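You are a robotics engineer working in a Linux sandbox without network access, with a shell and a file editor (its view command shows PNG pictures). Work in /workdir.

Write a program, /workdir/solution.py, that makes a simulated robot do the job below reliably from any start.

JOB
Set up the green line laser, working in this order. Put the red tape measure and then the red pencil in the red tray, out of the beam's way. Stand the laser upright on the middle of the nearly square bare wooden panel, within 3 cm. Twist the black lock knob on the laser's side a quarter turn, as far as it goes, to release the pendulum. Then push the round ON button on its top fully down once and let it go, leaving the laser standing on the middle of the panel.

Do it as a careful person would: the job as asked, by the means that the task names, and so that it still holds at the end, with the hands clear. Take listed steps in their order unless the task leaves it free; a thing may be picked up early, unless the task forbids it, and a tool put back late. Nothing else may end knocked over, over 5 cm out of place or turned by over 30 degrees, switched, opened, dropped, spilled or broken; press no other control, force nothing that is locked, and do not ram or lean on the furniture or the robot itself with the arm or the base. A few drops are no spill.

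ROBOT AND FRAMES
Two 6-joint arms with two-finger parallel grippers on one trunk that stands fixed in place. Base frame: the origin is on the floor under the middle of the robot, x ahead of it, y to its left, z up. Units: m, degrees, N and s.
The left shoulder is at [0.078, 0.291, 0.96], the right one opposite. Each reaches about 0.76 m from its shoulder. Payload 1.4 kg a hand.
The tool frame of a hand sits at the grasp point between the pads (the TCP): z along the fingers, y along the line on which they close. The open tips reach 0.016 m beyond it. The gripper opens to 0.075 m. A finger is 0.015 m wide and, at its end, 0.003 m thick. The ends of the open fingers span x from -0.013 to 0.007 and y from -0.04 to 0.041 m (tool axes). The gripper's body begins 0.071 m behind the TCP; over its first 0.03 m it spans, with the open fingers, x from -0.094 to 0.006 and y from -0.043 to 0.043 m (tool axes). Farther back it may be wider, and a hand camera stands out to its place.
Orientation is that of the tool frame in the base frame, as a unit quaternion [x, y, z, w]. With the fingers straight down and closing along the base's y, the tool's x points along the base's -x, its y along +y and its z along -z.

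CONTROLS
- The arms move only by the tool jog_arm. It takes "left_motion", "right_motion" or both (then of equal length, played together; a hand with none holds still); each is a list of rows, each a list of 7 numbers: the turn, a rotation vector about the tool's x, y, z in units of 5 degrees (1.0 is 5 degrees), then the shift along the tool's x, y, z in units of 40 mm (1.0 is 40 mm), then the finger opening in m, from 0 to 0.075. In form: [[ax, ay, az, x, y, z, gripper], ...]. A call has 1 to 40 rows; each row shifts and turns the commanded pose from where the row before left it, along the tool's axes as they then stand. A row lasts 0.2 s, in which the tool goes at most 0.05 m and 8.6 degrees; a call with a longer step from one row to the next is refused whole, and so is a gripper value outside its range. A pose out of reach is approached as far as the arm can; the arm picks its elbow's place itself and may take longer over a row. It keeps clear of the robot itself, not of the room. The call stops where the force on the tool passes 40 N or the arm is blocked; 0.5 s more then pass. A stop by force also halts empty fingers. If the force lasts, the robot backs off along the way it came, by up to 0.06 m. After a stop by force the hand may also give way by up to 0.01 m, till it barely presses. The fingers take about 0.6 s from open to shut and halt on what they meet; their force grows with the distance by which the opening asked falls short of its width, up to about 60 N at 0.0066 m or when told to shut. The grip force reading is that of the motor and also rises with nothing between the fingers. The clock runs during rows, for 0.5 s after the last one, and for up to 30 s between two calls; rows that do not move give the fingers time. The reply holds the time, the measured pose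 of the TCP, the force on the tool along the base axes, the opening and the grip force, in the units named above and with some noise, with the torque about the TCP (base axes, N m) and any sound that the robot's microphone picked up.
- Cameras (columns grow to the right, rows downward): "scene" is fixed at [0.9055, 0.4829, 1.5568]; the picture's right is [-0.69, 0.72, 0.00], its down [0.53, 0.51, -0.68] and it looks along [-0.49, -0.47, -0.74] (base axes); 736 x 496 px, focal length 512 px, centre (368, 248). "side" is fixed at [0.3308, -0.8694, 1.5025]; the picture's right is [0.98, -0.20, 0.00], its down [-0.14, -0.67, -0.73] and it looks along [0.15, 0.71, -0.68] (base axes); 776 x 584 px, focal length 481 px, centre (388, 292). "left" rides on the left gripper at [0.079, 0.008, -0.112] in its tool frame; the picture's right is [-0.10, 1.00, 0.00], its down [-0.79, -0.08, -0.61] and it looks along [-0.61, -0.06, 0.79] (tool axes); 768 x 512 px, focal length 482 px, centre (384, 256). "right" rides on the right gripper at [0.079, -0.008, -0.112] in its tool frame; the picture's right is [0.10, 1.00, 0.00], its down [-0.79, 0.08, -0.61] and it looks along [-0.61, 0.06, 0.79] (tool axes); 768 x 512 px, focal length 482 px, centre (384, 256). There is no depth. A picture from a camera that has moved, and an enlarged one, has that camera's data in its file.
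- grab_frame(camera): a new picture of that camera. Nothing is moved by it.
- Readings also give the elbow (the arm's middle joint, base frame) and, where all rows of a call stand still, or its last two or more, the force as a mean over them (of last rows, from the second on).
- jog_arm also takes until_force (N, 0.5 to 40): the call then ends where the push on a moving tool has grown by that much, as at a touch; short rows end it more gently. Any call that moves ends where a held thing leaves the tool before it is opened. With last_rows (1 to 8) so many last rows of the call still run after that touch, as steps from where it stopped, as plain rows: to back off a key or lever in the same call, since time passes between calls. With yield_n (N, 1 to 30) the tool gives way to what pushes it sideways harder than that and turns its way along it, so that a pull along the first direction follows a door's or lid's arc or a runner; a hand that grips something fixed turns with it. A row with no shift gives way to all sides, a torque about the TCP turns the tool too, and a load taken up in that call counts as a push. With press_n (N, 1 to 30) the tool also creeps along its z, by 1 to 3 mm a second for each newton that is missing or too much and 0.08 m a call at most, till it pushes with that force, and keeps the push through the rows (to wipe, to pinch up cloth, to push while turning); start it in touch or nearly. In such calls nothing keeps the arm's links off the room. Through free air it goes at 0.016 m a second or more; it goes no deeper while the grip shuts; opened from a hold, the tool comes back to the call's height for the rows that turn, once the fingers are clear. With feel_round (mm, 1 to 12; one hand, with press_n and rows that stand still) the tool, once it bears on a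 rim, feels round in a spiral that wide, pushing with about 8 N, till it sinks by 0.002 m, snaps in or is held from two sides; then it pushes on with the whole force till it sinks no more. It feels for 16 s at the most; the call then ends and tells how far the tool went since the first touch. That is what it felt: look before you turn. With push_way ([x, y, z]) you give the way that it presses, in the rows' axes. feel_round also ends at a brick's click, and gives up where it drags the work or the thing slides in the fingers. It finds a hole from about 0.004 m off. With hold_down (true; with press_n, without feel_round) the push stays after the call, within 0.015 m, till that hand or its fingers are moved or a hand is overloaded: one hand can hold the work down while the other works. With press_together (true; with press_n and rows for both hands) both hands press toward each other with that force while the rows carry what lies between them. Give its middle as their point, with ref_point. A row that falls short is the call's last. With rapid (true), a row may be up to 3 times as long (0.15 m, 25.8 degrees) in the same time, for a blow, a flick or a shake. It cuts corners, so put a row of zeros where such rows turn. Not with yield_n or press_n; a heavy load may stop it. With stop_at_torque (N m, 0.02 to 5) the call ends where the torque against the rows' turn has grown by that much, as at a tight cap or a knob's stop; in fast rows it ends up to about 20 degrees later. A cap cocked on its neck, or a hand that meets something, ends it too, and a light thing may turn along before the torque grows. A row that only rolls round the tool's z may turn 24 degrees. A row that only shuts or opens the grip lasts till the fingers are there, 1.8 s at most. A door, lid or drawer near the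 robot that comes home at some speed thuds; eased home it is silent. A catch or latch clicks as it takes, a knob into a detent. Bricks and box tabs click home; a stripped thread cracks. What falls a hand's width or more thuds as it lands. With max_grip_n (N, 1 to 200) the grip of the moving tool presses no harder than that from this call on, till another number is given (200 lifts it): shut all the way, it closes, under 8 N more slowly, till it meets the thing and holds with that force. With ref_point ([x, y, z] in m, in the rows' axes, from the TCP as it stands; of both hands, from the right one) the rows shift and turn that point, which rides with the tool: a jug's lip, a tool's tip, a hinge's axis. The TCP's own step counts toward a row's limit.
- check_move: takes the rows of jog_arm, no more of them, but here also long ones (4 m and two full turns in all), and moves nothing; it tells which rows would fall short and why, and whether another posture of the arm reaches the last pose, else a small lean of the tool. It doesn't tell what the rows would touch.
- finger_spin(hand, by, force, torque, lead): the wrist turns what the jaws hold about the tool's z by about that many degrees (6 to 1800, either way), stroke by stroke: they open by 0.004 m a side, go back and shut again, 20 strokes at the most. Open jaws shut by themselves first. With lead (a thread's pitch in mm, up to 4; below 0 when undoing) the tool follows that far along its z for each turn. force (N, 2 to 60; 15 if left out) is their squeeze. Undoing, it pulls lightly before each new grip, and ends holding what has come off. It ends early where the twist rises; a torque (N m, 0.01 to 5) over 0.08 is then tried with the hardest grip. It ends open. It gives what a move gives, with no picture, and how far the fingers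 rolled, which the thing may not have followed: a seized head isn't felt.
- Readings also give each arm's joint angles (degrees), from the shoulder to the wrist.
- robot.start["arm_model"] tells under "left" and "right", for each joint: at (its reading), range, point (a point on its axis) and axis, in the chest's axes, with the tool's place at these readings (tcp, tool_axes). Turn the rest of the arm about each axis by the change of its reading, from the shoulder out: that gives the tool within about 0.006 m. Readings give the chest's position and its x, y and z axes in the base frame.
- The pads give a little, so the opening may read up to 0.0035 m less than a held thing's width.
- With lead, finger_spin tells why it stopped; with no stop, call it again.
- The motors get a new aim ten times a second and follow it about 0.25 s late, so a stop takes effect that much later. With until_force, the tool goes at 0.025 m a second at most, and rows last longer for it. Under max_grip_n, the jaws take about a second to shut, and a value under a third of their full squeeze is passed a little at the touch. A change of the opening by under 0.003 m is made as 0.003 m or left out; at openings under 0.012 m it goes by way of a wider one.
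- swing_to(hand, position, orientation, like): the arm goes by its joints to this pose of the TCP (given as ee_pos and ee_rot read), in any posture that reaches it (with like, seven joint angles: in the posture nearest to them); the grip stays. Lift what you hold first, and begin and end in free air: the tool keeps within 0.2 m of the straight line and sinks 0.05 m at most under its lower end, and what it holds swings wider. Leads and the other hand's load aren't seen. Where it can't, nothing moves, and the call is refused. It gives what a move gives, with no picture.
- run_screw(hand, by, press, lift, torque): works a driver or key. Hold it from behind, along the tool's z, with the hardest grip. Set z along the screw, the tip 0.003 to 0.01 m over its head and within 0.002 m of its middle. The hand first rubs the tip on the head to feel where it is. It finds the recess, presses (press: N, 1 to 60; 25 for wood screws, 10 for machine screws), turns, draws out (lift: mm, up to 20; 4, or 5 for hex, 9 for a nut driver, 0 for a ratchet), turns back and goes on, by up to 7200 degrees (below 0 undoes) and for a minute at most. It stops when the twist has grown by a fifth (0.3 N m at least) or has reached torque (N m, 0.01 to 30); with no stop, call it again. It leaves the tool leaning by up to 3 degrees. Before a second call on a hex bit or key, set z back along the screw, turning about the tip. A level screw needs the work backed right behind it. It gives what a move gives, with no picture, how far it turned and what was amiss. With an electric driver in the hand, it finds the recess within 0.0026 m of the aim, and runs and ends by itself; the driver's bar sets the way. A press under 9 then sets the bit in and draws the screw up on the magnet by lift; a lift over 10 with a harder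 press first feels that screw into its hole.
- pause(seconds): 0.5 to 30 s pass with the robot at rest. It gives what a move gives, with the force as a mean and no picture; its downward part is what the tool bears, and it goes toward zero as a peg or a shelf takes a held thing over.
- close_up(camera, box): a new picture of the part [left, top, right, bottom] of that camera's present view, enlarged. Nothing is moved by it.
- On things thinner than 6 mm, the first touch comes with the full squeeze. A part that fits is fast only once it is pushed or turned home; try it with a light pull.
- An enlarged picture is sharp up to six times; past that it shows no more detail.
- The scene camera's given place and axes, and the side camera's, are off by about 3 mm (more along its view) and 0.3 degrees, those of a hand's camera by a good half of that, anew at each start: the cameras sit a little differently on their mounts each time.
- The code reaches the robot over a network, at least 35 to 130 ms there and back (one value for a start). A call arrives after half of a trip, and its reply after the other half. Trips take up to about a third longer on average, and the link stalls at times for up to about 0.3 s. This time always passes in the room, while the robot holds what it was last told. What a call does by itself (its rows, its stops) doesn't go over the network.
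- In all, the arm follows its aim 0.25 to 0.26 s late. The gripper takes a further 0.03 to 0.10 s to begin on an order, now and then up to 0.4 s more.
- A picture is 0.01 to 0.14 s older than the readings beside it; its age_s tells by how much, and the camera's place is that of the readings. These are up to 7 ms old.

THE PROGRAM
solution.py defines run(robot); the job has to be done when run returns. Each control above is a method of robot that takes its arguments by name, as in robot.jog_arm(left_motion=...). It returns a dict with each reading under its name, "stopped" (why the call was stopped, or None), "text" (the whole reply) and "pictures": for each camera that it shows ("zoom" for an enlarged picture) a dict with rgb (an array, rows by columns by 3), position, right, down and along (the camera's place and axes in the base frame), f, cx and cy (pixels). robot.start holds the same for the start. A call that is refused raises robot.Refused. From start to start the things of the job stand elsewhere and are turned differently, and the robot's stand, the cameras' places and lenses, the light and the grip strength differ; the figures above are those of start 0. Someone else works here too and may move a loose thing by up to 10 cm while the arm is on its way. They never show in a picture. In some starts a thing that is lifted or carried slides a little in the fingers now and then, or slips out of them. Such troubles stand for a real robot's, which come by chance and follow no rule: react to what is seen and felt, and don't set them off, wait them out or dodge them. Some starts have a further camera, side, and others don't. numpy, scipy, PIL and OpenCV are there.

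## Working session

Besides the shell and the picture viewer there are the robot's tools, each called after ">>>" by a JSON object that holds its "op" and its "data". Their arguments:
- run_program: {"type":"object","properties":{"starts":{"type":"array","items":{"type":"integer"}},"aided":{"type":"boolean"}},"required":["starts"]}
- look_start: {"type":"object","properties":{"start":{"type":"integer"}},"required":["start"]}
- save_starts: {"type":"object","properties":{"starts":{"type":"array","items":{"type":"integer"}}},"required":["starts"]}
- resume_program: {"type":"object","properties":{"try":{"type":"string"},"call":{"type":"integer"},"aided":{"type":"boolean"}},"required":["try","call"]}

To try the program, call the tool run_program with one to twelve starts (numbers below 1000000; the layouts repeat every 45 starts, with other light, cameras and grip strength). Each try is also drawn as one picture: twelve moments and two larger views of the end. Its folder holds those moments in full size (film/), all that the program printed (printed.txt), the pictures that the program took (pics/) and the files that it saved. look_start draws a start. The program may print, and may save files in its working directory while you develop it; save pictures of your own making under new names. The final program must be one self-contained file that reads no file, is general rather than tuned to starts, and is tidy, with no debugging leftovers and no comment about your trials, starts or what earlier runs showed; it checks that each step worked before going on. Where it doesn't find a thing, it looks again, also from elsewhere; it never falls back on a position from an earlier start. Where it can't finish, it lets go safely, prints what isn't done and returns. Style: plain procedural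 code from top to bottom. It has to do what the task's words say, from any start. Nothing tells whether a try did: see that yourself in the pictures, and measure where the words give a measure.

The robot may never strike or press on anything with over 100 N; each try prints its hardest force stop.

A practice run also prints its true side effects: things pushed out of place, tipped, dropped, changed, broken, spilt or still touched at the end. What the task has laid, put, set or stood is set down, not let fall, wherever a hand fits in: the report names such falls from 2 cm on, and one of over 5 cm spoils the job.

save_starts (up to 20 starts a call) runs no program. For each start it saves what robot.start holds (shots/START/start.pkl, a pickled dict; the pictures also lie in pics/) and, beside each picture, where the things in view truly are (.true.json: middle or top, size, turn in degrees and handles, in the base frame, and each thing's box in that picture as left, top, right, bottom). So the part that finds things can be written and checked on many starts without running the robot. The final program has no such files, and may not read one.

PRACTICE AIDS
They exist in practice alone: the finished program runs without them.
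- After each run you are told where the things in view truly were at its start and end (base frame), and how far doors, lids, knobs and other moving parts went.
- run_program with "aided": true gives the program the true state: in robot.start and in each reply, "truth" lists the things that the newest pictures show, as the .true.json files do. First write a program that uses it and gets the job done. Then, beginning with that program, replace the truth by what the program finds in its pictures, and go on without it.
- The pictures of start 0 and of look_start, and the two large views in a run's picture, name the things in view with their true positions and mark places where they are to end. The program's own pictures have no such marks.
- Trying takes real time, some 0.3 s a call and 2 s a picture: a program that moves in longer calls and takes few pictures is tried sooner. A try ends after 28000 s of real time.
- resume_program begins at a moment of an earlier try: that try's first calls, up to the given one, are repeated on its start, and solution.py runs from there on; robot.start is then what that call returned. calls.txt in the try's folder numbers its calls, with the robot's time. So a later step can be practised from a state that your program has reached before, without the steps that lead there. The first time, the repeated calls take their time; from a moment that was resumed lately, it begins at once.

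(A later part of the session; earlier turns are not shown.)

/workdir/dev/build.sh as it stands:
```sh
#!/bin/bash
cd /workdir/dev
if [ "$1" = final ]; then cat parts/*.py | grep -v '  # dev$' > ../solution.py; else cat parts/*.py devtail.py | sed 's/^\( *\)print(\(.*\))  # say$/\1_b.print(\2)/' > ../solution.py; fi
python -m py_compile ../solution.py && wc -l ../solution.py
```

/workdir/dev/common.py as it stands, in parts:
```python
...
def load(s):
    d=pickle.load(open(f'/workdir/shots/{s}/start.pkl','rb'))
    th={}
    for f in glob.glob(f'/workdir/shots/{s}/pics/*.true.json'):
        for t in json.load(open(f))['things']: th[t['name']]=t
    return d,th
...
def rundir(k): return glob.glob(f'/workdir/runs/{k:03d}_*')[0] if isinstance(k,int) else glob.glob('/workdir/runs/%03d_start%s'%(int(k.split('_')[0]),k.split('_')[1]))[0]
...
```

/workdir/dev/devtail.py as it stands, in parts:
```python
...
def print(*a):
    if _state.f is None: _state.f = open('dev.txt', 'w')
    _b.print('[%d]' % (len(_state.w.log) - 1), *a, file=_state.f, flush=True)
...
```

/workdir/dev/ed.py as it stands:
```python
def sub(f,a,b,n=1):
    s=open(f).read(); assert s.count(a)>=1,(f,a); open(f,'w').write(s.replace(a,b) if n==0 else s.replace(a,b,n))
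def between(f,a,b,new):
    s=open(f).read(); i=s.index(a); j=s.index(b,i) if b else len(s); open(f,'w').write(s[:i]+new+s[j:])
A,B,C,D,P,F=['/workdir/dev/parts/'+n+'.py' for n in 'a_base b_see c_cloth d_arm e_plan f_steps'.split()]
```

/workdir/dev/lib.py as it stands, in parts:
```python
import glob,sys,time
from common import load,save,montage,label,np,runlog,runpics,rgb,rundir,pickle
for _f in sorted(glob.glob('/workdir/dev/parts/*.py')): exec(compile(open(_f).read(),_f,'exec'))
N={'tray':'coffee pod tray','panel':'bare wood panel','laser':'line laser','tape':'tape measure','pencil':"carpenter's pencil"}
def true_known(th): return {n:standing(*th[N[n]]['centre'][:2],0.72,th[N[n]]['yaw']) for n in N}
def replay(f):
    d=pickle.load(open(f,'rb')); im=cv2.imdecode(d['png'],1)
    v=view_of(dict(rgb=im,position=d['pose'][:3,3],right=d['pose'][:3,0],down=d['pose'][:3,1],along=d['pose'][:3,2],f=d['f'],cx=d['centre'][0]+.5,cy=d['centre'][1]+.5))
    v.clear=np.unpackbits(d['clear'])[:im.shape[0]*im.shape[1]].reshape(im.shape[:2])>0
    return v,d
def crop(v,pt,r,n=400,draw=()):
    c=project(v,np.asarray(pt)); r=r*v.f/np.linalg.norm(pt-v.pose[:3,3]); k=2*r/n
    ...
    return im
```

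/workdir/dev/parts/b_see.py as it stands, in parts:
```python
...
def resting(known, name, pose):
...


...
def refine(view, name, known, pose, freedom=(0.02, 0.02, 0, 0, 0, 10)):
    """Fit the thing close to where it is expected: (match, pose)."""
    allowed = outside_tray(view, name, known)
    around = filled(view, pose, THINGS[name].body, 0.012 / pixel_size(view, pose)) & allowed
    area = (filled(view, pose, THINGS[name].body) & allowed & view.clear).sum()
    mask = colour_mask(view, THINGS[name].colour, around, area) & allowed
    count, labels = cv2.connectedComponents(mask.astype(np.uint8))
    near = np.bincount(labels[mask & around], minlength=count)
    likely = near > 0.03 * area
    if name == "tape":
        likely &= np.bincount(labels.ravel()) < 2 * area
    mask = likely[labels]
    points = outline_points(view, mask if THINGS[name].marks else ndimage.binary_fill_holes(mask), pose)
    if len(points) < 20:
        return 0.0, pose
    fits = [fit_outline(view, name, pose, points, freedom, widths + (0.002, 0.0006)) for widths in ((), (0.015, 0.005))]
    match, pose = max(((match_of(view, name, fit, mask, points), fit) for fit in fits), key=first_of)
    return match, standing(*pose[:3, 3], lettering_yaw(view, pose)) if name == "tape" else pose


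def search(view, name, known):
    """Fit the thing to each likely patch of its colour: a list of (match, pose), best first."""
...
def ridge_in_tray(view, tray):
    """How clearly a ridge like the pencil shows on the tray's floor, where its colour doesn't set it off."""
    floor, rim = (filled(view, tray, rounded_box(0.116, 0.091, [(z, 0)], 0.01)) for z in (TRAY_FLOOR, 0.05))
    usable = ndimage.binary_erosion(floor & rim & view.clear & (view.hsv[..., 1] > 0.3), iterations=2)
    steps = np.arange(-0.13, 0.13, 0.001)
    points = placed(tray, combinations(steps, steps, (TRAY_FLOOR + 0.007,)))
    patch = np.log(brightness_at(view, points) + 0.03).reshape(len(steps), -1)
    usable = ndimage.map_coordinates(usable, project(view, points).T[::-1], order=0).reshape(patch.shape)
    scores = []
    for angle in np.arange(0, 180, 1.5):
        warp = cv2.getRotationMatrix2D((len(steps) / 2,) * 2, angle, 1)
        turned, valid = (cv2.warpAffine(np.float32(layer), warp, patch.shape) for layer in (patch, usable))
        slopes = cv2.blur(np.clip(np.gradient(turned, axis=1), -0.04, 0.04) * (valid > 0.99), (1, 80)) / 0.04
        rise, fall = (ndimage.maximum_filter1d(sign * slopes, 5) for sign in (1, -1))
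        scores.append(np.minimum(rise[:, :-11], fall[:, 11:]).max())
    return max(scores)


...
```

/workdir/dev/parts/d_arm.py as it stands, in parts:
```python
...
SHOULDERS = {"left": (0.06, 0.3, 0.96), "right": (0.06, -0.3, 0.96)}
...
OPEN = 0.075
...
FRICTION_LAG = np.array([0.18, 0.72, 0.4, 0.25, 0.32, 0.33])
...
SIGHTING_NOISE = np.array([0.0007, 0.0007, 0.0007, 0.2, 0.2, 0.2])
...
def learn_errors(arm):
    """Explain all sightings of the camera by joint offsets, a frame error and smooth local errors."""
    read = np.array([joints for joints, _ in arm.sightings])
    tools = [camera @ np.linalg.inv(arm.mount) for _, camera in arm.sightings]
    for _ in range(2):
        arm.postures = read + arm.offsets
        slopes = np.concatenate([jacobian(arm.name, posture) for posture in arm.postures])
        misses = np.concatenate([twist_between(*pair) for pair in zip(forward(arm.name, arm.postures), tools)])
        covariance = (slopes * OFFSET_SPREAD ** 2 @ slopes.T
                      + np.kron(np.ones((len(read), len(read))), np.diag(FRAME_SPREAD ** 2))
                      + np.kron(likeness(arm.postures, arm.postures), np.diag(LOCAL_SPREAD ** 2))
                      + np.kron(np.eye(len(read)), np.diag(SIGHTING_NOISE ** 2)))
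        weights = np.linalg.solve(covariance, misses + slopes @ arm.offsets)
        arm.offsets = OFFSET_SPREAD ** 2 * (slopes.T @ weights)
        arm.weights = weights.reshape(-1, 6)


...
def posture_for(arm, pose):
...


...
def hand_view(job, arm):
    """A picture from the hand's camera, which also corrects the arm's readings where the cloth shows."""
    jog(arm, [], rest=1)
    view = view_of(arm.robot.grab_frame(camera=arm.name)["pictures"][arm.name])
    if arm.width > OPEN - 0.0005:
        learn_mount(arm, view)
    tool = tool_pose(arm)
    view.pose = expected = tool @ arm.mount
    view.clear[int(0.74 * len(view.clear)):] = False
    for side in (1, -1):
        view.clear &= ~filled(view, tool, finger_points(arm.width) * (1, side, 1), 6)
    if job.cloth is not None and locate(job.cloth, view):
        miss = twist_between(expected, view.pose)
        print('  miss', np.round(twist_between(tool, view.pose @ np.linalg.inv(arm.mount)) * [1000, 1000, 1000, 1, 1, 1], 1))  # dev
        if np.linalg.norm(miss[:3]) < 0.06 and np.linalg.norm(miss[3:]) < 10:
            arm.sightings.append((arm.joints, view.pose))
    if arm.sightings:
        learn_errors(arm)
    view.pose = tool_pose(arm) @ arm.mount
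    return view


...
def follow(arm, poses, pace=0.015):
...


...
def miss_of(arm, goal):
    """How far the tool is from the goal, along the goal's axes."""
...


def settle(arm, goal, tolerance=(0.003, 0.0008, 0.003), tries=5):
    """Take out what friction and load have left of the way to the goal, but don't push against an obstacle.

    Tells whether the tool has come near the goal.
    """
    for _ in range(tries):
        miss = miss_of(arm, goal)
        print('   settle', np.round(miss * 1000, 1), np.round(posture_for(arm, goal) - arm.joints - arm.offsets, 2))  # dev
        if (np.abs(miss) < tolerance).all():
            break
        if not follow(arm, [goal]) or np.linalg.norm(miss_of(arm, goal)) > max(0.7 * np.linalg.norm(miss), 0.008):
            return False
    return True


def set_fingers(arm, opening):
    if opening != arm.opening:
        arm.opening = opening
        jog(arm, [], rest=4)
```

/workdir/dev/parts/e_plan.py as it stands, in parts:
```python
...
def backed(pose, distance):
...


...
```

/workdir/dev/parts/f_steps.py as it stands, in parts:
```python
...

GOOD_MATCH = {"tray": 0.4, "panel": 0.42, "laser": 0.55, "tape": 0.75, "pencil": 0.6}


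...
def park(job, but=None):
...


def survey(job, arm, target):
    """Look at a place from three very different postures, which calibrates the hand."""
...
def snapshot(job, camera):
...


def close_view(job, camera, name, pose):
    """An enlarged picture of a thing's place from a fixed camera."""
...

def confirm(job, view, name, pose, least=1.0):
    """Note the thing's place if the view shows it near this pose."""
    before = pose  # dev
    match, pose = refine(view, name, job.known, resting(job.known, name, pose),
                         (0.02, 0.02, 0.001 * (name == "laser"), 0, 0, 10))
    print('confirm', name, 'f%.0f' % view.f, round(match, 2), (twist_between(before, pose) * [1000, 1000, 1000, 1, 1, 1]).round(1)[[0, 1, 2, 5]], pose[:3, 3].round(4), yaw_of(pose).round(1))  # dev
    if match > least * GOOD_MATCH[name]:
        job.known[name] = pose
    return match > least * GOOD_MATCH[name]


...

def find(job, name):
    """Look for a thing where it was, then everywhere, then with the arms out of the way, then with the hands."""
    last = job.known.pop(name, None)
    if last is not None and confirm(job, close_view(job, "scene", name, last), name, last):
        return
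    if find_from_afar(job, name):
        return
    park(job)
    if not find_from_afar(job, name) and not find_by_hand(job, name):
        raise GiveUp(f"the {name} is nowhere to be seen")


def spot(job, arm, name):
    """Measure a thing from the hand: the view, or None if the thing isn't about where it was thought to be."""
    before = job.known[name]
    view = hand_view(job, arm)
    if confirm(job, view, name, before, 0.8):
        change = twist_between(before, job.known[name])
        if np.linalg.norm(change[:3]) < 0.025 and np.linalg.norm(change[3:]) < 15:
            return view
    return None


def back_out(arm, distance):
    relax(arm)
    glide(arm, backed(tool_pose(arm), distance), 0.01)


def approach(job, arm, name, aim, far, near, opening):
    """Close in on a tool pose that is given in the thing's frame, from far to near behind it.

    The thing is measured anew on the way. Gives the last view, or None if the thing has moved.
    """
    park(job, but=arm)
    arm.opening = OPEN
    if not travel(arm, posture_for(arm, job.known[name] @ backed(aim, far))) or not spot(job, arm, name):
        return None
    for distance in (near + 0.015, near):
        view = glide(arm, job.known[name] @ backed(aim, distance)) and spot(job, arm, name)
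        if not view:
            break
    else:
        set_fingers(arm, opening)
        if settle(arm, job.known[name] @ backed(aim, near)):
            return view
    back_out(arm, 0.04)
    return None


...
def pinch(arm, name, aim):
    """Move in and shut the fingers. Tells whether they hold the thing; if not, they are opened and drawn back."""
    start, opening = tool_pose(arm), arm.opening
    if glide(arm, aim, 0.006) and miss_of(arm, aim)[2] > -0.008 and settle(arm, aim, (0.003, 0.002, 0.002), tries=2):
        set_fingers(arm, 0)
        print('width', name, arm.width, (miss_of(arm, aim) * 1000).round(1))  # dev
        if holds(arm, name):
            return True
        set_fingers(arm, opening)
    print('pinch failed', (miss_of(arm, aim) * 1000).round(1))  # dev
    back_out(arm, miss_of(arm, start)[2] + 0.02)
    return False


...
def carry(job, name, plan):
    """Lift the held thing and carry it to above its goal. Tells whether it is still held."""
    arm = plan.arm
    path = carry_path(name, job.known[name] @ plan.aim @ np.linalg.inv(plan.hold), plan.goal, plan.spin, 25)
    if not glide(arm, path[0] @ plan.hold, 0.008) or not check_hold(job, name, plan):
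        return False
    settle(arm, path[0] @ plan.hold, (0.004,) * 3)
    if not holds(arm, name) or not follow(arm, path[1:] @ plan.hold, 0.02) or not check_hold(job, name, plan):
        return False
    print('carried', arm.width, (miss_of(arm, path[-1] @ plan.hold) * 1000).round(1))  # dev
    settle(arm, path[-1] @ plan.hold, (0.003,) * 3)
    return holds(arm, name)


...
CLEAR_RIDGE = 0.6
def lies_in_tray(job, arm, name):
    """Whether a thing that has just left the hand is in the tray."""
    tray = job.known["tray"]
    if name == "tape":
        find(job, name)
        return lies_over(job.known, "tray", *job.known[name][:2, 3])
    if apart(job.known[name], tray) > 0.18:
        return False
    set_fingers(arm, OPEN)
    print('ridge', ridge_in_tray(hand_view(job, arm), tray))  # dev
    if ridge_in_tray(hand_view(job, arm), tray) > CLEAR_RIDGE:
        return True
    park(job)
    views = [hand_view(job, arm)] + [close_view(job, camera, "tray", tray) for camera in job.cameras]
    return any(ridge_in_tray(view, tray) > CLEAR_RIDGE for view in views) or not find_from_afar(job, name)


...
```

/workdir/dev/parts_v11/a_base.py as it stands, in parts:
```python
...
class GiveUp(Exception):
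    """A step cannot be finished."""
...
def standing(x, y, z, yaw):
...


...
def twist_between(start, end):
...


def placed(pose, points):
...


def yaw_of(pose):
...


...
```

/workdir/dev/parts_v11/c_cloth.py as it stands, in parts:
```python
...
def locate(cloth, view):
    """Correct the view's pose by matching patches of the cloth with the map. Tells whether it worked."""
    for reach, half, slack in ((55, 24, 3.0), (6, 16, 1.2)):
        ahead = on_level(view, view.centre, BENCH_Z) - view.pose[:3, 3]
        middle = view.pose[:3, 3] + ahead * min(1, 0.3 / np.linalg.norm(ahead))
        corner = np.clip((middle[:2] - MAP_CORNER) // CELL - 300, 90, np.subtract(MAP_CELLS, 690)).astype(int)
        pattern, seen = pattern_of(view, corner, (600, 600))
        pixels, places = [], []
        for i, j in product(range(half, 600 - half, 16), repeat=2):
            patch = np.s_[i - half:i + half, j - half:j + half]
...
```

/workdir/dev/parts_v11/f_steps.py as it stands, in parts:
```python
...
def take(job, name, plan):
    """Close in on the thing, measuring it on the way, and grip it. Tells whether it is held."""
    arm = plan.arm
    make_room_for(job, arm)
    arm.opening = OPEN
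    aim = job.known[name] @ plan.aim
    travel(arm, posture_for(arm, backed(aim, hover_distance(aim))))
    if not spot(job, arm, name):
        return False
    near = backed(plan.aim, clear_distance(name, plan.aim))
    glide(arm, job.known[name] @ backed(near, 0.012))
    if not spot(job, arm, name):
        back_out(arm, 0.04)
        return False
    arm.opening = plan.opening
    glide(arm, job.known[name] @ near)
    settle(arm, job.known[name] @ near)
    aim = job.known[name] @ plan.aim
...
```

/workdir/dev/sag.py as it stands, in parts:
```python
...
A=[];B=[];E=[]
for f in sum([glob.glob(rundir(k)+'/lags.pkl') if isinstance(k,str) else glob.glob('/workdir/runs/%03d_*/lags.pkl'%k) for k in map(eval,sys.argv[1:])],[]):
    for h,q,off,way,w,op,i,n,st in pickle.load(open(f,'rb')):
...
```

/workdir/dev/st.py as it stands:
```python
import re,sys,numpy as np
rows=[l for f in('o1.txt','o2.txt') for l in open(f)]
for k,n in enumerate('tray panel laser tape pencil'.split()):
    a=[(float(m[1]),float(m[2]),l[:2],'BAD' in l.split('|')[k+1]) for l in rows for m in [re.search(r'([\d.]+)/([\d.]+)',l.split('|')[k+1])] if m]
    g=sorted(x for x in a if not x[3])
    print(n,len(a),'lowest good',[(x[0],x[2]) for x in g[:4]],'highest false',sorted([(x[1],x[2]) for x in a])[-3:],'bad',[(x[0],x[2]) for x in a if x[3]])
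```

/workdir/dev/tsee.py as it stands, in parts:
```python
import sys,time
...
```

View /workdir/dev/z.png

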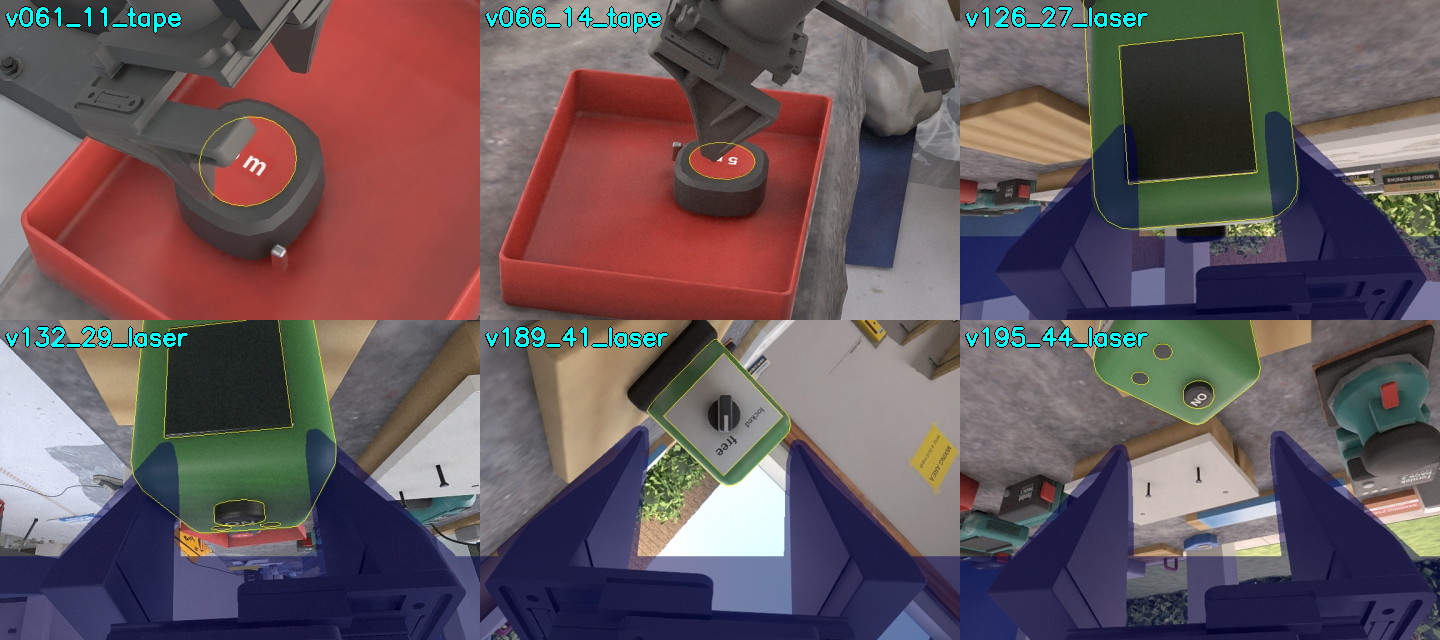

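```bash
cd /workdir/dev && grep 'settle' ../runs/013_start104/dev.txt | cut -c1-120 | awk -F'[][]' '$2>=60 && $2<=140'; python - <<'E'
from lib import *
import re
rows=[]
for f in glob.glob('/workdir/runs/01[23]_*/dev.txt'):
    n=None
    for l in open(f):
        w=l.split()
        if w[1]=='located': n=(int(w[2]),int(w[4]))
        if w[1]=='miss' and int(w[0][1:-1])>41:
            v=np.array([float(x) for x in l[l.index('[',3)+1:l.rindex(']')].split()]); rows.append((*n,np.linalg.norm(v[:3]),np.linalg.norm(v[3:])))
R=np.array(rows)
for a,b in ((0,25),(25,40),(40,60),(60,100),(100,150),(150,999)):
    r=R[(R[:,0]>=a)&(R[:,0]<b)]; print(a,b,len(r),np.round(np.sort(r[:,2])[::-1][:6],1),np.round(np.median(r[:,2]),1),np.round(np.sort(r[:,3])[::-1][:4],1))
L=pickle.load(open(rundir('13_104')+'/lags.pkl','rb'))
for h,q,off,way,w,op,i,n,st in L:
    if 86<=i<=93 or 103<=i<=109: print(i,n,q.round(2),(off-FRICTION_LAG*way).round(2),way.round(1))
E
```

```text
[74]    settle [0.7 0.2 0.3] [ 0.07 -0.3   0.67 -0.8  -0.37 -0.15]
[75]    settle [-2.4  0.5  1.7] [-0.09 -0.61  1.13 -0.17  0.19  0.03]
[91]    settle [-2.  -3.   0.2] [ 0.12 -0.41  0.91 -0.11  0.19  0.19]
[106]    settle [ 0.7  1.  -0.2] [-0.06  0.15 -0.29  0.01  0.08  0.25]
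[107]    settle [-2.7 -1.4  0.8] [-0.04 -0.5   1.05 -0.23  0.06 -0.02]
[122]    settle [-0.1  1.9 -0.8] [-0.15 -0.06  0.43 -0.79  0.07  0.36]
[137]    settle [-0.   0.7  0.7] [-0.1  -0.05 -0.06  0.17  0.13  0.36]
[138]    settle [ 1.  -0.4 -1. ] [ 0.18  0.31 -0.56  0.22 -0.28 -0.08]
[140]    settle [1.2 0.3 2.7] [-0.08 -0.56  0.5  -0.19  0.13 -0.08]
0 25 4 [11.2 10.8  1.9  1.3] 6.4 [3.9 1.3 0.5 0.2]
25 40 12 [10.6  4.   2.6  2.4  2.2  1.9] 1.8 [1.6 1.  0.6 0.5]
40 60 20 [4.2 4.1 3.9 3.7 2.7 2.5] 1.1 [0.6 0.4 0.4 0.4]
60 100 63 [4.2 4.1 3.6 3.  2.8 2.8] 1.2 [0.8 0.7 0.7 0.6]
100 150 45 [4.4 4.1 4.  4.  3.5 3. ] 1.0 [0.6 0.6 0.5 0.5]
150 999 59 [4.9 4.8 3.2 2.9 2.9 2.3] 0.9 [0.9 0.5 0.5 0.4]
86 1 [12.09 61.96 61.35 30.2  14.97 27.22] [ 0.19  0.17 -0.04 -0.03 -0.12 -0.42] [ 1.  1. -1. -1. -1. -1.]
88 2 [12.76 65.   58.47 29.85 14.83 26.49] [ 0.33  0.21 -0.1   0.17 -0.02 -0.28] [ 1.  1. -1. -1. -1. -1.]
89 1 [12.79 64.97 58.59 29.62 14.71 26.47] [ 0.29  0.24 -0.23  0.39  0.1  -0.26] [ 1.  1. -1. -1. -1. -1.]
91 4 [12.77 65.55 57.35 30.17 14.82 26.35] [ 0.31 -0.35  1.05 -0.14 -0.03 -0.15] [ 1.  1. -1. -1. -1. -1.]
92 1 [12.89 65.4  59.35 29.94 15.11 26.57] [ 0.32 -0.6  -0.05 -0.02 -0.12 -0.18] [ 1.  -1.   1.  -1.   0.6  0.6]
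93 2 [12.9  65.18 59.96 29.65 14.98 26.6 ] [-0.01  0.22 -0.61  0.29  0.12 -0.04] [ 1.  -1.   1.  -1.   0.6  0.6]
103 2 [12.88 64.77 59.01 29.91 14.92 26.22] [ 0.21  0.52 -0.98  0.26  0.07  0.  ] [ 1.   1.  -1.  -1.  -0.1 -1. ]
104 1 [12.9  65.02 58.43 30.24 14.91 26.2 ] [ 0.19  0.27 -0.4  -0.06  0.08  0.02] [ 1.   1.  -1.  -1.  -0.1 -1. ]
106 4 [12.98 65.01 58.49 30.06 14.91 26.25] [ 0.1   0.29 -0.46  0.12  0.07 -0.03] [ 1.   1.  -1.  -1.  -0.1 -1. ]
107 1 [12.96 65.65 57.15 30.29 14.94 26.52] [ 0.07 -0.21  0.59 -0.11  0.13 -0.05] [ 0.5  1.  -1.  -0.9  0.6  1. ]
108 1 [12.91 65.24 59.46 29.88 15.11 26.54] [ 0.08 -0.3  -0.67  0.08  0.01 -0.09] [ 0.2 -1.   1.  -1.   1.   0.8]
109 2 [12.85 65.24 59.61 29.61 15.17 26.61] [ 0.06  0.   -0.15  0.27 -0.06 -0.07] [ 0.2 -1.   1.  -1.   1.   0.8]
```

```bash
cd /workdir/dev && python - <<'E'
from ed import *
between(D,'def settle','def set_fingers','''def settle(arm, goal, tolerance, tries=5):
    """Take out what friction and load have left of the way to the goal. Tells whether nothing is in the way."""
    unyielded = np.zeros(3)
    for _ in range(tries):
        print('   settle', np.round(miss_of(arm, goal) * 1000, 1), np.round(posture_for(arm, goal) - arm.joints - arm.offsets, 2))  # dev
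        if (np.abs(miss_of(arm, goal)) < tolerance).all():
            break
        free = follow(arm, [goal])
        unyielded += miss_of(arm, goal)
        if not free or np.linalg.norm(unyielded) > 0.016:
            print('BLOCKED', (unyielded * 1000).round(1))  # dev
            return False
    return True


''')
sub(F,'if settle(arm, job.known[name] @ backed(aim, near)):','if settle(arm, job.known[name] @ backed(aim, near), (0.003, 0.001 if opening == OPEN else 0.002, 0.003)):')
sub(F,'(0.004,) * 3','0.004',0)
sub(F,'(0.003,) * 3','0.003',0)
sub(C,'''with the map. Tells whether it worked."""''','''with the map: the number that agree, or 0."""''')
sub(C,'            return False\n','            return 0\n',0)
sub(C,'    return True\n','    return agree.sum()\n')
between(D,'    if job.cloth is not None and locate','    if arm.sightings:','''    support = arm.opening > 0 and job.cloth is not None and locate(job.cloth, view)
    if support:
        miss = twist_between(expected, view.pose)
        print('  miss', np.round(twist_between(tool, view.pose @ np.linalg.inv(arm.mount)) * [1000, 1000, 1000, 1, 1, 1], 1), support)  # dev
        if np.linalg.norm(miss[:3]) < 0.06 and np.linalg.norm(miss[3:]) < 10:
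            arm.sightings.append((arm.joints, view.pose, SIGHTING_NOISE * max(70 / support, 1) ** 2))
''')
sub(D,'''    read = np.array([joints for joints, _ in arm.sightings])
    tools = [camera @ np.linalg.inv(arm.mount) for _, camera in arm.sightings]
''','''    read, cameras, noise = map(np.array, zip(*arm.sightings))
    tools = cameras @ np.linalg.inv(arm.mount)
''')
sub(D,'np.kron(np.eye(len(read)), np.diag(SIGHTING_NOISE ** 2)))','np.diag(noise.ravel() ** 2))')
between(F,'def confirm','def spot','''def measure(job, view, name, pose):
    """Fit a thing that rests near this pose: (match, pose)."""
    before = pose  # dev
    match, pose = refine(view, name, job.known, resting(job.known, name, pose),
                         (0.02, 0.02, 0.001 * (name == "laser"), 0, 0, 10))
    print('confirm', name, 'f%.0f' % view.f, round(match, 2), (twist_between(before, pose) * [1000, 1000, 1000, 1, 1, 1]).round(1)[[0, 1, 2, 5]], pose[:3, 3].round(4), yaw_of(pose).round(1))  # dev
    return match, pose


def accept(job, name, fits):
    """Note the first sure fit of a thing, or else the best that is good enough. Tells whether there is one."""
    best = GOOD_MATCH[name]
    for match, pose in fits:
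        if match > best:
            best, job.known[name] = match, pose
        if best > SURE_MATCH:
            break
    return best > GOOD_MATCH[name]


def find_from_afar(job, name):
    park(job)
    return accept(job, name, (measure(job, close_view(job, camera, name, pose), name, pose) for camera in job.cameras
                              for _, pose in search(snapshot(job, camera), name, job.known)[:2]))


def find_by_hand(job, name):
    return accept(job, name, (measure(job, view, name, pose) for arm, bearing in product(job.arms.values(), (0, -40))
                              for view in survey(job, arm, placed(standing(*SHOULDERS[arm.name], bearing), [[1, 0, 0]])[0])
                              for _, pose in search(view, name, job.known)[:1]))


def find(job, name):
    """Look for a thing where it was, then everywhere with the fixed cameras, then with the hands' cameras."""
    last = job.known.pop(name, None)
    if last is not None and accept(job, name, [measure(job, close_view(job, "scene", name, last), name, last)]):
        return
    if not find_from_afar(job, name) and not find_by_hand(job, name):
        raise GiveUp(f"the {name} is nowhere to be seen")


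''')
between(F,'def spot','def back_out','''def spot(job, arm, name):
    """Measure a thing from the hand: the view, or None if the thing isn't about where it was thought to be."""
    view = hand_view(job, arm)
    match, pose = measure(job, view, name, job.known[name])
    change = twist_between(job.known[name], pose)
    if match < 0.8 * GOOD_MATCH[name] or np.linalg.norm(change[:3]) > 0.025 or np.linalg.norm(change[3:]) > 15:
        return None
    job.known[name] = pose
    return view


''')
sub(F,'GOOD_MATCH = {"tray": 0.4, "panel": 0.42, "laser": 0.55, "tape": 0.75, "pencil": 0.6}\n','GOOD_MATCH = {"tray": 0.45, "panel": 0.45, "laser": 0.55, "tape": 0.75, "pencil": 0.6}\nSURE_MATCH = 0.85\n')
sub(F,'''        find(job, name)
        return lies_over''','''        if not spot(job, arm, name):
            find(job, name)
        return lies_over''')
sub(F,'''    print('ridge', ridge_in_tray(hand_view(job, arm), tray))  # dev
    if ridge_in_tray(hand_view(job, arm), tray) > CLEAR_RIDGE:''','''    if ridge_in_tray(hand_view(job, arm), tray) > CLEAR_RIDGE:''')
sub(B,'    return max(scores)\n',"    print('ridge', max(scores))  # dev\n    return max(scores)\n")
E
./build.sh; export OMP_NUM_THREADS=1; python tsee.py 0 23 scene > o1.txt & python tsee.py 23 45 scene > o2.txt; wait; python st.py
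```

```text
1358 ../solution.py
tray 45 lowest good [(0.68, '33'), (0.84, ' 2'), (0.84, '27'), (0.85, '20')] highest false [(0.0, '42'), (0.0, '43'), (0.0, '44')] bad []
panel 45 lowest good [(0.72, ' 8'), (0.84, ' 1'), (0.87, ' 5'), (0.88, ' 7')] highest false [(0.35, '17'), (0.38, '23'), (0.42, '19')] bad []
laser 45 lowest good [(0.6, ' 8'), (0.66, ' 1'), (0.74, '18'), (0.74, '28')] highest false [(0.0, '42'), (0.0, '43'), (0.0, '44')] bad []
tape 45 lowest good [(1.0, ' 2'), (1.0, '22'), (1.0, '23'), (1.0, '37')] highest false [(0.67, '11'), (0.69, '36'), (0.76, ' 4')] bad []
pencil 45 lowest good [(0.75, '43'), (0.92, ' 7'), (0.93, ' 1'), (0.94, '39')] highest false [(0.88, '23'), (0.9, '14'), (0.94, '22')] bad []
```

>>> {"op": "run_program", "data": {"starts": [95,96,97,98,99,110,117,133]}}

```text
start 95: the program ran to its end; ended at 279 s after 194 calls; force stops 0; side effects: none; picture: runs/014_start95/film.png
truly, at the start (base frame, m): tape measure middle [0.546, -0.31, 0.737], turned -3.0 degrees; coffee pod tray middle [0.48, -0.59, 0.745], turned 1.0 degrees; carpenter's pencil middle [0.49, -0.186, 0.724], turned 174.0 degrees; line laser middle [0.425, 0.22, 0.77], turned 110.0 degrees; bare wood panel middle [0.485, -0.05, 0.729], turned 81.0 degrees; laser pendulum lock middle [0.476, 0.239, 0.778], turned to 0.0 degrees (shut 0.0, open 90.0); line laser power button middle [0.411, 0.215, 0.822], slid to -0.0 (shut 0.0, open 0.004); cordless orbital sander switch middle [0.64, 0.11, 0.786], turned to -0.0 degrees (shut 0.0, open 50.0)
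truly, at the end (base frame, m): tape measure middle [0.521, -0.611, 0.741], turned -14.0 degrees; coffee pod tray middle [0.48, -0.59, 0.745], turned 1.0 degrees; carpenter's pencil middle [0.465, -0.546, 0.728], turned -164.0 degrees; line laser middle [0.486, -0.051, 0.788], turned -61.0 degrees; bare wood panel middle [0.485, -0.05, 0.729], turned 81.0 degrees; laser pendulum lock middle [0.439, -0.077, 0.796], turned to 90.0 degrees (shut 0.0, open 90.0); line laser power button middle [0.499, -0.043, 0.84], slid to -0.0 (shut 0.0, open 0.004)
truly, parts that move: laser pendulum lock turns from 0 (shut) to 90 (open) degrees: 0 at the start, 0 to 90 on the way, 90 at the end; line laser power button slides from 0 (shut) to 4 (open) mm: -0 at the start, -0 to 4 on the way, -0 at the end; cordless orbital sander switch turns from 0 (shut) to 50 (open) degrees: -0 at the start, -0 to -0 on the way, -0 at the end; cordless orbital sander dust fan turns from 0 (shut) to 360 (open) degrees: 0 at the start, 0 to 0 on the way, 0 at the end; drywall screw slides from 0 (shut) to 21 (open) mm: 0 at the start, 0 to 21 on the way, 0 at the end; battery pack test button slides from 0 (shut) to 4 (open) mm: -0 at the start, -0 to -0 on the way, -0 at the end; battery pack release latch turns from 0 (shut) to 14 (open) degrees: -0 at the start, -0 to -0 on the way, -0 at the end; cordless drill driver trigger slides from 0 (shut) to 8 (open) mm: -0 at the start, -0 to -0 on the way, -0 at the end

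start 96: the program ran to its end; ended at 121 s after 121 calls; force stops 0; side effects: none; picture: runs/014_start96/film.png
truly, at the start (base frame, m): tape measure middle [0.658, -0.255, 0.737], turned 8.0 degrees; coffee pod tray middle [0.535, -0.474, 0.745], turned -85.0 degrees; carpenter's pencil middle [0.45, -0.133, 0.724], turned 100.0 degrees; line laser middle [0.549, 0.278, 0.77], turned -176.0 degrees; bare wood panel middle [0.578, -0.01, 0.729], turned -1.0 degrees; laser pendulum lock middle [0.545, 0.332, 0.778], turned to 0.0 degrees (shut 0.0, open 90.0); line laser power button middle [0.55, 0.263, 0.822], slid to -0.0 (shut 0.0, open 0.004)
truly, at the end (base frame, m): tape measure middle [0.658, -0.255, 0.737], turned 8.0 degrees; coffee pod tray middle [0.535, -0.474, 0.745], turned -85.0 degrees; carpenter's pencil middle [0.45, -0.133, 0.724], turned 100.0 degrees; line laser middle [0.549, 0.278, 0.77], turned -176.0 degrees; bare wood panel middle [0.578, -0.01, 0.729], turned -1.0 degrees; laser pendulum lock middle [0.545, 0.332, 0.778], turned to 0.0 degrees (shut 0.0, open 90.0); line laser power button middle [0.55, 0.263, 0.822], slid to -0.0 (shut 0.0, open 0.004); drywall screw middle [0.775, -0.27, 0.78], slid to 0.0 (shut 0.0, open 0.021); drywall screw middle [0.775, -0.19, 0.78], slid to 0.0 (shut 0.0, open 0.021); battery pack release latch middle [0.752, -0.379, 0.75], turned to -0.0 degrees (shut 0.0, open 14.0); battery pack middle [0.756, -0.43, 0.75], turned -90.0 degrees; plasterboard screw sample middle [0.82, -0.19, 0.748], turned -90.0 degrees; cordless drill driver trigger middle [0.873, -0.45, 0.75], slid to -0.0 (shut 0.0, open 0.008); cordless drill driver middle [0.865, -0.451, 0.75], turned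 -90.0 degrees; cordless orbital sander switch middle [0.74, 0.11, 0.786], turned to -0.0 degrees (shut 0.0, open 50.0); drill direction slider middle [0.956, -0.42, 0.75], slid to 0.0 (shut 0.0, open 0.016)
truly, parts that move: laser pendulum lock turns from 0 (shut) to 90 (open) degrees: 0 at the start, 0 to 0 on the way, 0 at the end; line laser power button slides from 0 (shut) to 4 (open) mm: -0 at the start, -0 to -0 on the way, -0 at the end; cordless orbital sander switch turns from 0 (shut) to 50 (open) degrees: -0 at the start, -0 to -0 on the way, -0 at the end; cordless orbital sander dust fan turns from 0 (shut) to 360 (open) degrees: 0 at the start, 0 to 0 on the way, 0 at the end; battery pack test button slides from 0 (shut) to 4 (open) mm: -0 at the start, -0 to -0 on the way, -0 at the end; battery pack release latch turns from 0 (shut) to 14 (open) degrees: -0 at the start, -0 to -0 on the way, -0 at the end; drywall screw slides from 0 (shut) to 21 (open) mm: 0 at the start, 0 to 0 on the way, 0 at the end; cordless drill driver trigger slides from 0 (shut) to 8 (open) mm: -0 at the start, -0 to -0 on the way, -0 at the end
Not done: the tape could not be put in the tray

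start 97: the program ran to its end; ended at 234 s after 174 calls; force stops 0; side effects: none; picture: runs/014_start97/film.png
truly, at the start (base frame, m): tape measure middle [0.518, -0.212, 0.737], turned -96.0 degrees; coffee pod tray middle [0.483, -0.445, 0.745], turned 100.0 degrees; carpenter's pencil middle [0.468, -0.14, 0.724], turned 180.0 degrees; line laser middle [0.519, 0.253, 0.77], turned 156.0 degrees; bare wood panel middle [0.478, 0.005, 0.729], turned -117.0 degrees; laser pendulum lock middle [0.541, 0.302, 0.778], turned to 0.0 degrees (shut 0.0, open 90.0); line laser power button middle [0.513, 0.239, 0.822], slid to -0.0 (shut 0.0, open 0.004); cordless orbital sander switch middle [0.64, 0.16, 0.786], turned to -0.0 degrees (shut 0.0, open 50.0); cordless orbital sander dust fan middle [0.69, 0.16, 0.742], turned to 0.0 degrees (shut 0.0, open 360.0); battery pack test button middle [0.634, -0.41, 0.738], slid to -0.0 (shut 0.0, open 0.004); cordless orbital sander middle [0.721, 0.16, 0.779], turned -90.0 degrees
truly, at the end (base frame, m): tape measure middle [0.457, -0.493, 0.741], turned -94.0 degrees; coffee pod tray middle [0.483, -0.445, 0.745], turned 100.0 degrees; carpenter's pencil middle [0.519, -0.424, 0.728], turned 115.0 degrees; line laser middle [0.478, 0.007, 0.788], turned -128.0 degrees; bare wood panel middle [0.478, 0.005, 0.729], turned -117.0 degrees; laser pendulum lock middle [0.435, 0.04, 0.796], turned to 90.0 degrees (shut 0.0, open 90.0); line laser power button middle [0.49, -0.003, 0.84], slid to -0.0 (shut 0.0, open 0.004)
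truly, parts that move: laser pendulum lock turns from 0 (shut) to 90 (open) degrees: 0 at the start, 0 to 90 on the way, 90 at the end; line laser power button slides from 0 (shut) to 4 (open) mm: -0 at the start, -0 to 4 on the way, -0 at the end; cordless orbital sander switch turns from 0 (shut) to 50 (open) degrees: -0 at the start, -0 to -0 on the way, -0 at the end; cordless orbital sander dust fan turns from 0 (shut) to 360 (open) degrees: 0 at the start, 0 to 0 on the way, 0 at the end; battery pack test button slides from 0 (shut) to 4 (open) mm: -0 at the start, -0 to -0 on the way, -0 at the end; drywall screw slides from 0 (shut) to 21 (open) mm: 0 at the start, 0 to 21 on the way, 21 at the end; battery pack release latch turns from 0 (shut) to 14 (open) degrees: -0 at the start, -0 to -0 on the way, -0 at the end; cordless drill driver trigger slides from 0 (shut) to 8 (open) mm: -0 at the start, -0 to -0 on the way, -0 at the end

start 98: the program ran to its end; ended at 288 s after 203 calls; force stops 0; side effects: none; picture: runs/014_start98/film.png
truly, at the start (base frame, m): tape measure middle [0.593, -0.262, 0.737], turned -44.0 degrees; coffee pod tray middle [0.542, -0.496, 0.745], turned -92.0 degrees; carpenter's pencil middle [0.441, -0.306, 0.724], turned 20.0 degrees; line laser middle [0.536, 0.216, 0.77], turned 12.0 degrees; bare wood panel middle [0.477, -0.049, 0.729], turned -78.0 degrees; laser pendulum lock middle [0.547, 0.163, 0.778], turned to 0.0 degrees (shut 0.0, open 90.0); line laser power button middle [0.533, 0.23, 0.822], slid to -0.0 (shut 0.0, open 0.004); cordless orbital sander switch middle [0.69, 0.11, 0.786], turned to -0.0 degrees (shut 0.0, open 50.0)
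truly, at the end (base frame, m): tape measure middle [0.51, -0.465, 0.741], turned -76.0 degrees; coffee pod tray middle [0.542, -0.496, 0.745], turned -92.0 degrees; carpenter's pencil middle [0.544, -0.555, 0.728], turned 28.0 degrees; line laser middle [0.481, -0.048, 0.788], turned -62.0 degrees; bare wood panel middle [0.477, -0.049, 0.729], turned -78.0 degrees; laser pendulum lock middle [0.433, -0.074, 0.796], turned to 90.0 degrees (shut 0.0, open 90.0); line laser power button middle [0.494, -0.041, 0.84], slid to -0.0 (shut 0.0, open 0.004)
truly, parts that move: laser pendulum lock turns from 0 (shut) to 90 (open) degrees: 0 at the start, 0 to 90 on the way, 90 at the end; line laser power button slides from 0 (shut) to 4 (open) mm: -0 at the start, -0 to 4 on the way, -0 at the end; cordless orbital sander switch turns from 0 (shut) to 50 (open) degrees: -0 at the start, -0 to -0 on the way, -0 at the end; cordless orbital sander dust fan turns from 0 (shut) to 360 (open) degrees: 0 at the start, 0 to 0 on the way, 0 at the end; drywall screw slides from 0 (shut) to 21 (open) mm: 0 at the start, 0 to 21 on the way, 21 at the end; battery pack test button slides from 0 (shut) to 4 (open) mm: -0 at the start, -0 to -0 on the way, -0 at the end; battery pack release latch turns from 0 (shut) to 14 (open) degrees: -0 at the start, -0 to -0 on the way, -0 at the end; cordless drill driver trigger slides from 0 (shut) to 8 (open) mm: -0 at the start, -0 to -0 on the way, -0 at the end

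start 99: the program ran to its end; ended at 141 s after 131 calls; force stops 0; side effects: none; picture: runs/014_start99/film.png
truly, at the start (base frame, m): tape measure middle [0.414, -0.284, 0.737], turned 72.0 degrees; coffee pod tray middle [0.468, -0.53, 0.745], turned -82.0 degrees; carpenter's pencil middle [0.535, -0.265, 0.724], turned 54.0 degrees; line laser middle [0.53, 0.275, 0.77], turned 132.0 degrees; bare wood panel middle [0.538, -0.054, 0.729], turned -6.0 degrees; laser pendulum lock middle [0.57, 0.311, 0.778], turned to 0.0 degrees (shut 0.0, open 90.0); line laser power button middle [0.519, 0.265, 0.822], slid to -0.0 (shut 0.0, open 0.004); cordless orbital sander switch middle [0.69, 0.11, 0.786], turned to -0.0 degrees (shut 0.0, open 50.0)
truly, at the end (base frame, m): tape measure middle [0.51, -0.56, 0.741], turned 83.0 degrees; coffee pod tray middle [0.468, -0.53, 0.745], turned -82.0 degrees; carpenter's pencil middle [0.535, -0.265, 0.724], turned 54.0 degrees; line laser middle [0.53, 0.275, 0.77], turned 132.0 degrees; bare wood panel middle [0.538, -0.054, 0.729], turned -6.0 degrees; laser pendulum lock middle [0.57, 0.311, 0.778], turned to 0.0 degrees (shut 0.0, open 90.0); line laser power button middle [0.519, 0.265, 0.822], slid to -0.0 (shut 0.0, open 0.004); drywall screw middle [0.725, -0.27, 0.78], slid to 0.0 (shut 0.0, open 0.021); drywall screw middle [0.725, -0.19, 0.78], slid to 0.0 (shut 0.0, open 0.021); battery pack release latch middle [0.702, -0.379, 0.75], turned to -0.0 degrees (shut 0.0, open 14.0); drywall screw middle [0.725, -0.11, 0.78], slid to 0.0 (shut 0.0, open 0.021); battery pack middle [0.706, -0.43, 0.75], turned -90.0 degrees; plasterboard screw sample middle [0.77, -0.19,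 0.748], turned -90.0 degrees; cordless drill driver trigger middle [0.823, -0.45, 0.75], slid to -0.0 (shut 0.0, open 0.008); cordless drill driver middle [0.815, -0.451, 0.75], turned -90.0 degrees; cordless orbital sander switch middle [0.69, 0.11, 0.786], turned to -0.0 degrees (shut 0.0, open 50.0)
truly, parts that move: laser pendulum lock turns from 0 (shut) to 90 (open) degrees: 0 at the start, 0 to 0 on the way, 0 at the end; line laser power button slides from 0 (shut) to 4 (open) mm: -0 at the start, -0 to -0 on the way, -0 at the end; cordless orbital sander switch turns from 0 (shut) to 50 (open) degrees: -0 at the start, -0 to -0 on the way, -0 at the end; cordless orbital sander dust fan turns from 0 (shut) to 360 (open) degrees: 0 at the start, 0 to 0 on the way, 0 at the end; drywall screw slides from 0 (shut) to 21 (open) mm: 0 at the start, 0 to 21 on the way, 0 at the end; battery pack test button slides from 0 (shut) to 4 (open) mm: -0 at the start, -0 to -0 on the way, -0 at the end; battery pack release latch turns from 0 (shut) to 14 (open) degrees: -0 at the start, -0 to -0 on the way, -0 at the end; cordless drill driver trigger slides from 0 (shut) to 8 (open) mm: -0 at the start, -0 to -0 on the way, -0 at the end
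Not done: the pencil could not be put in the tray

start 110: the program ran to its end; ended at 253 s after 167 calls; force stops 0; side effects: none; picture: runs/014_start110/film.png
truly, at the start (base frame, m): tape measure middle [0.562, -0.219, 0.737], turned 82.0 degrees; coffee pod tray middle [0.551, -0.485, 0.745], turned 101.0 degrees; carpenter's pencil middle [0.467, -0.226, 0.724], turned -81.0 degrees; line laser middle [0.659, 0.135, 0.77], turned -52.0 degrees; bare wood panel middle [0.59, -0.04, 0.729], turned 180.0 degrees; laser pendulum lock middle [0.616, 0.101, 0.778], turned to 0.0 degrees (shut 0.0, open 90.0); line laser power button middle [0.671, 0.144, 0.822], slid to -0.0 (shut 0.0, open 0.004)
truly, at the end (base frame, m): tape measure middle [0.526, -0.525, 0.741], turned 86.0 degrees; coffee pod tray middle [0.551, -0.485, 0.745], turned 101.0 degrees; carpenter's pencil middle [0.558, -0.471, 0.728], turned -35.0 degrees; line laser middle [0.593, -0.041, 0.788], turned -75.0 degrees; bare wood panel middle [0.59, -0.04, 0.729], turned 180.0 degrees; laser pendulum lock middle [0.541, -0.056, 0.796], turned to 90.0 degrees (shut 0.0, open 90.0); line laser power button middle [0.608, -0.037, 0.84], slid to -0.0 (shut 0.0, open 0.004)
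truly, parts that move: laser pendulum lock turns from 0 (shut) to 90 (open) degrees: 0 at the start, 0 to 90 on the way, 90 at the end; line laser power button slides from 0 (shut) to 4 (open) mm: -0 at the start, -0 to 4 on the way, -0 at the end; cordless orbital sander switch turns from 0 (shut) to 50 (open) degrees: -0 at the start, -0 to -0 on the way, -0 at the end; cordless orbital sander dust fan turns from 0 (shut) to 360 (open) degrees: 0 at the start, 0 to 0 on the way, 0 at the end; drywall screw slides from 0 (shut) to 21 (open) mm: 0 at the start, 0 to 21 on the way, 0 at the end; battery pack test button slides from 0 (shut) to 4 (open) mm: -0 at the start, -0 to -0 on the way, -0 at the end; battery pack release latch turns from 0 (shut) to 14 (open) degrees: -0 at the start, -0 to -0 on the way, -0 at the end; cordless drill driver trigger slides from 0 (shut) to 8 (open) mm: -0 at the start, -0 to -0 on the way, -0 at the end

start 117: the program ran to its end; ended at 114 s after 113 calls; force stops 0; side effects: none; picture: runs/014_start117/film.png
truly, at the start (base frame, m): tape measure middle [0.184, -0.464, 0.737], turned 78.0 degrees; coffee pod tray middle [0.03, -0.629, 0.745], turned 146.0 degrees; carpenter's pencil middle [0.245, -0.422, 0.724], turned 131.0 degrees; line laser middle [0.427, -0.12, 0.77], turned -22.0 degrees; bare wood panel middle [0.292, -0.303, 0.729], turned 45.0 degrees; laser pendulum lock middle [0.407, -0.171, 0.778], turned to 0.0 degrees (shut 0.0, open 90.0); line laser power button middle [0.433, -0.106, 0.822], slid to -0.0 (shut 0.0, open 0.004); drywall screw middle [0.435, -0.52, 0.78], slid to 0.0 (shut 0.0, open 0.021); drywall screw middle [0.378, -0.576, 0.78], slid to 0.0 (shut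 0.0, open 0.021); drywall screw middle [0.322, -0.633, 0.78], slid to 0.0 (shut 0.0, open 0.021); cordless orbital sander switch middle [0.566, -0.34, 0.786], turned to -0.0 degrees (shut 0.0, open 50.0); plasterboard screw sample middle [0.41, -0.608, 0.748], turned -135.0 degrees; drywall screw middle [0.499, -0.583, 0.759], slid to 0.021 (shut 0.0, open 0.021); battery pack test button middle [0.632, -0.448, 0.816], slid to -0.0 (shut 0.0, open 0.004); cordless orbital sander middle [0.623, -0.397, 0.779], turned -135.0 degrees; cordless orbital sander dust fan middle [0.601, -0.375, 0.742], turned to 0.0 degrees (shut 0.0, open 360.0)
truly, at the end (base frame, m): tape measure middle [0.087, -0.626, 0.741], turned 27.0 degrees; coffee pod tray middle [0.03, -0.629, 0.745], turned 146.0 degrees; carpenter's pencil middle [0.245, -0.422, 0.724], turned 131.0 degrees; line laser middle [0.427, -0.12, 0.77], turned -22.0 degrees; bare wood panel middle [0.292, -0.303, 0.729], turned 45.0 degrees; laser pendulum lock middle [0.407, -0.171, 0.778], turned to 0.0 degrees (shut 0.0, open 90.0); line laser power button middle [0.433, -0.106, 0.822], slid to -0.0 (shut 0.0, open 0.004); drywall screw middle [0.378, -0.576, 0.78], slid to 0.0 (shut 0.0, open 0.021); drywall screw middle [0.435, -0.52, 0.78], slid to 0.0 (shut 0.0, open 0.021); drywall screw middle [0.322, -0.633, 0.78], slid to 0.0 (shut 0.0, open 0.021); plasterboard screw sample middle [0.41, -0.608, 0.748], turned -135.0 degrees; battery pack release latch middle [0.229, -0.693, 0.75], turned to -0.0 degrees (shut 0.0, open 14.0); drywall screw middle [0.499, -0.583, 0.759], slid to 0.021 (shut 0.0, open 0.021); drywall screw middle [0.385, -0.697, 0.759], slid to 0.021 (shut 0.0, open 0.021); battery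 pack middle [0.196, -0.733, 0.75], turned -135.0 degrees; cordless orbital sander switch middle [0.566, -0.34, 0.786], turned to -0.0 degrees (shut 0.0, open 50.0)
truly, parts that move: laser pendulum lock turns from 0 (shut) to 90 (open) degrees: 0 at the start, 0 to 0 on the way, 0 at the end; line laser power button slides from 0 (shut) to 4 (open) mm: -0 at the start, -0 to -0 on the way, -0 at the end; drywall screw slides from 0 (shut) to 21 (open) mm: 0 at the start, 0 to 21 on the way, 21 at the end; cordless orbital sander switch turns from 0 (shut) to 50 (open) degrees: -0 at the start, -0 to -0 on the way, -0 at the end; battery pack test button slides from 0 (shut) to 4 (open) mm: -0 at the start, -0 to -0 on the way, -0 at the end; cordless orbital sander dust fan turns from 0 (shut) to 360 (open) degrees: 0 at the start, 0 to 0 on the way, 0 at the end; battery pack release latch turns from 0 (shut) to 14 (open) degrees: -0 at the start, -0 to -0 on the way, -0 at the end; cordless drill driver trigger slides from 0 (shut) to 8 (open) mm: -0 at the start, -0 to -0 on the way, -0 at the end
Not done: the pencil could not be put in the tray

start 133: the program ran to its end; ended at 233 s after 168 calls; force stops 0; side effects: none; picture: runs/014_start133/film.png
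truly, at the start (base frame, m): tape measure middle [0.507, -0.32, 0.737], turned 165.0 degrees; coffee pod tray middle [0.515, -0.503, 0.745], turned -178.0 degrees; carpenter's pencil middle [0.457, -0.196, 0.724], turned -3.0 degrees; line laser middle [0.597, 0.179, 0.77], turned -155.0 degrees; bare wood panel middle [0.485, -0.029, 0.729], turned 4.0 degrees; laser pendulum lock middle [0.574, 0.228, 0.778], turned to 0.0 degrees (shut 0.0, open 90.0); line laser power button middle [0.603, 0.165, 0.822], slid to -0.0 (shut 0.0, open 0.004)
truly, at the end (base frame, m): tape measure middle [0.574, -0.522, 0.741], turned 167.0 degrees; coffee pod tray middle [0.515, -0.503, 0.745], turned -178.0 degrees; carpenter's pencil middle [0.524, -0.46, 0.728], turned 17.0 degrees; line laser middle [0.487, -0.03, 0.788], turned -128.0 degrees; bare wood panel middle [0.485, -0.029, 0.729], turned 4.0 degrees; laser pendulum lock middle [0.445, 0.004, 0.796], turned to 90.0 degrees (shut 0.0, open 90.0); line laser power button middle [0.499, -0.039, 0.84], slid to -0.0 (shut 0.0, open 0.004)
truly, parts that move: laser pendulum lock turns from 0 (shut) to 90 (open) degrees: 0 at the start, 0 to 90 on the way, 90 at the end; line laser power button slides from 0 (shut) to 4 (open) mm: -0 at the start, -0 to 4 on the way, -0 at the end; cordless orbital sander switch turns from 0 (shut) to 50 (open) degrees: -0 at the start, -0 to -0 on the way, -0 at the end; cordless orbital sander dust fan turns from 0 (shut) to 360 (open) degrees: 0 at the start, 0 to 0 on the way, 0 at the end; drywall screw slides from 0 (shut) to 21 (open) mm: 0 at the start, 0 to 21 on the way, 21 at the end; battery pack test button slides from 0 (shut) to 4 (open) mm: -0 at the start, -0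 to -0 on the way, -0 at the end; battery pack release latch turns from 0 (shut) to 14 (open) degrees: -0 at the start, -0 to -0 on the way, -0 at the end; cordless drill driver trigger slides from 0 (shut) to 8 (open) mm: -0 at the start, -0 to -0 on the way, -0 at the end
```

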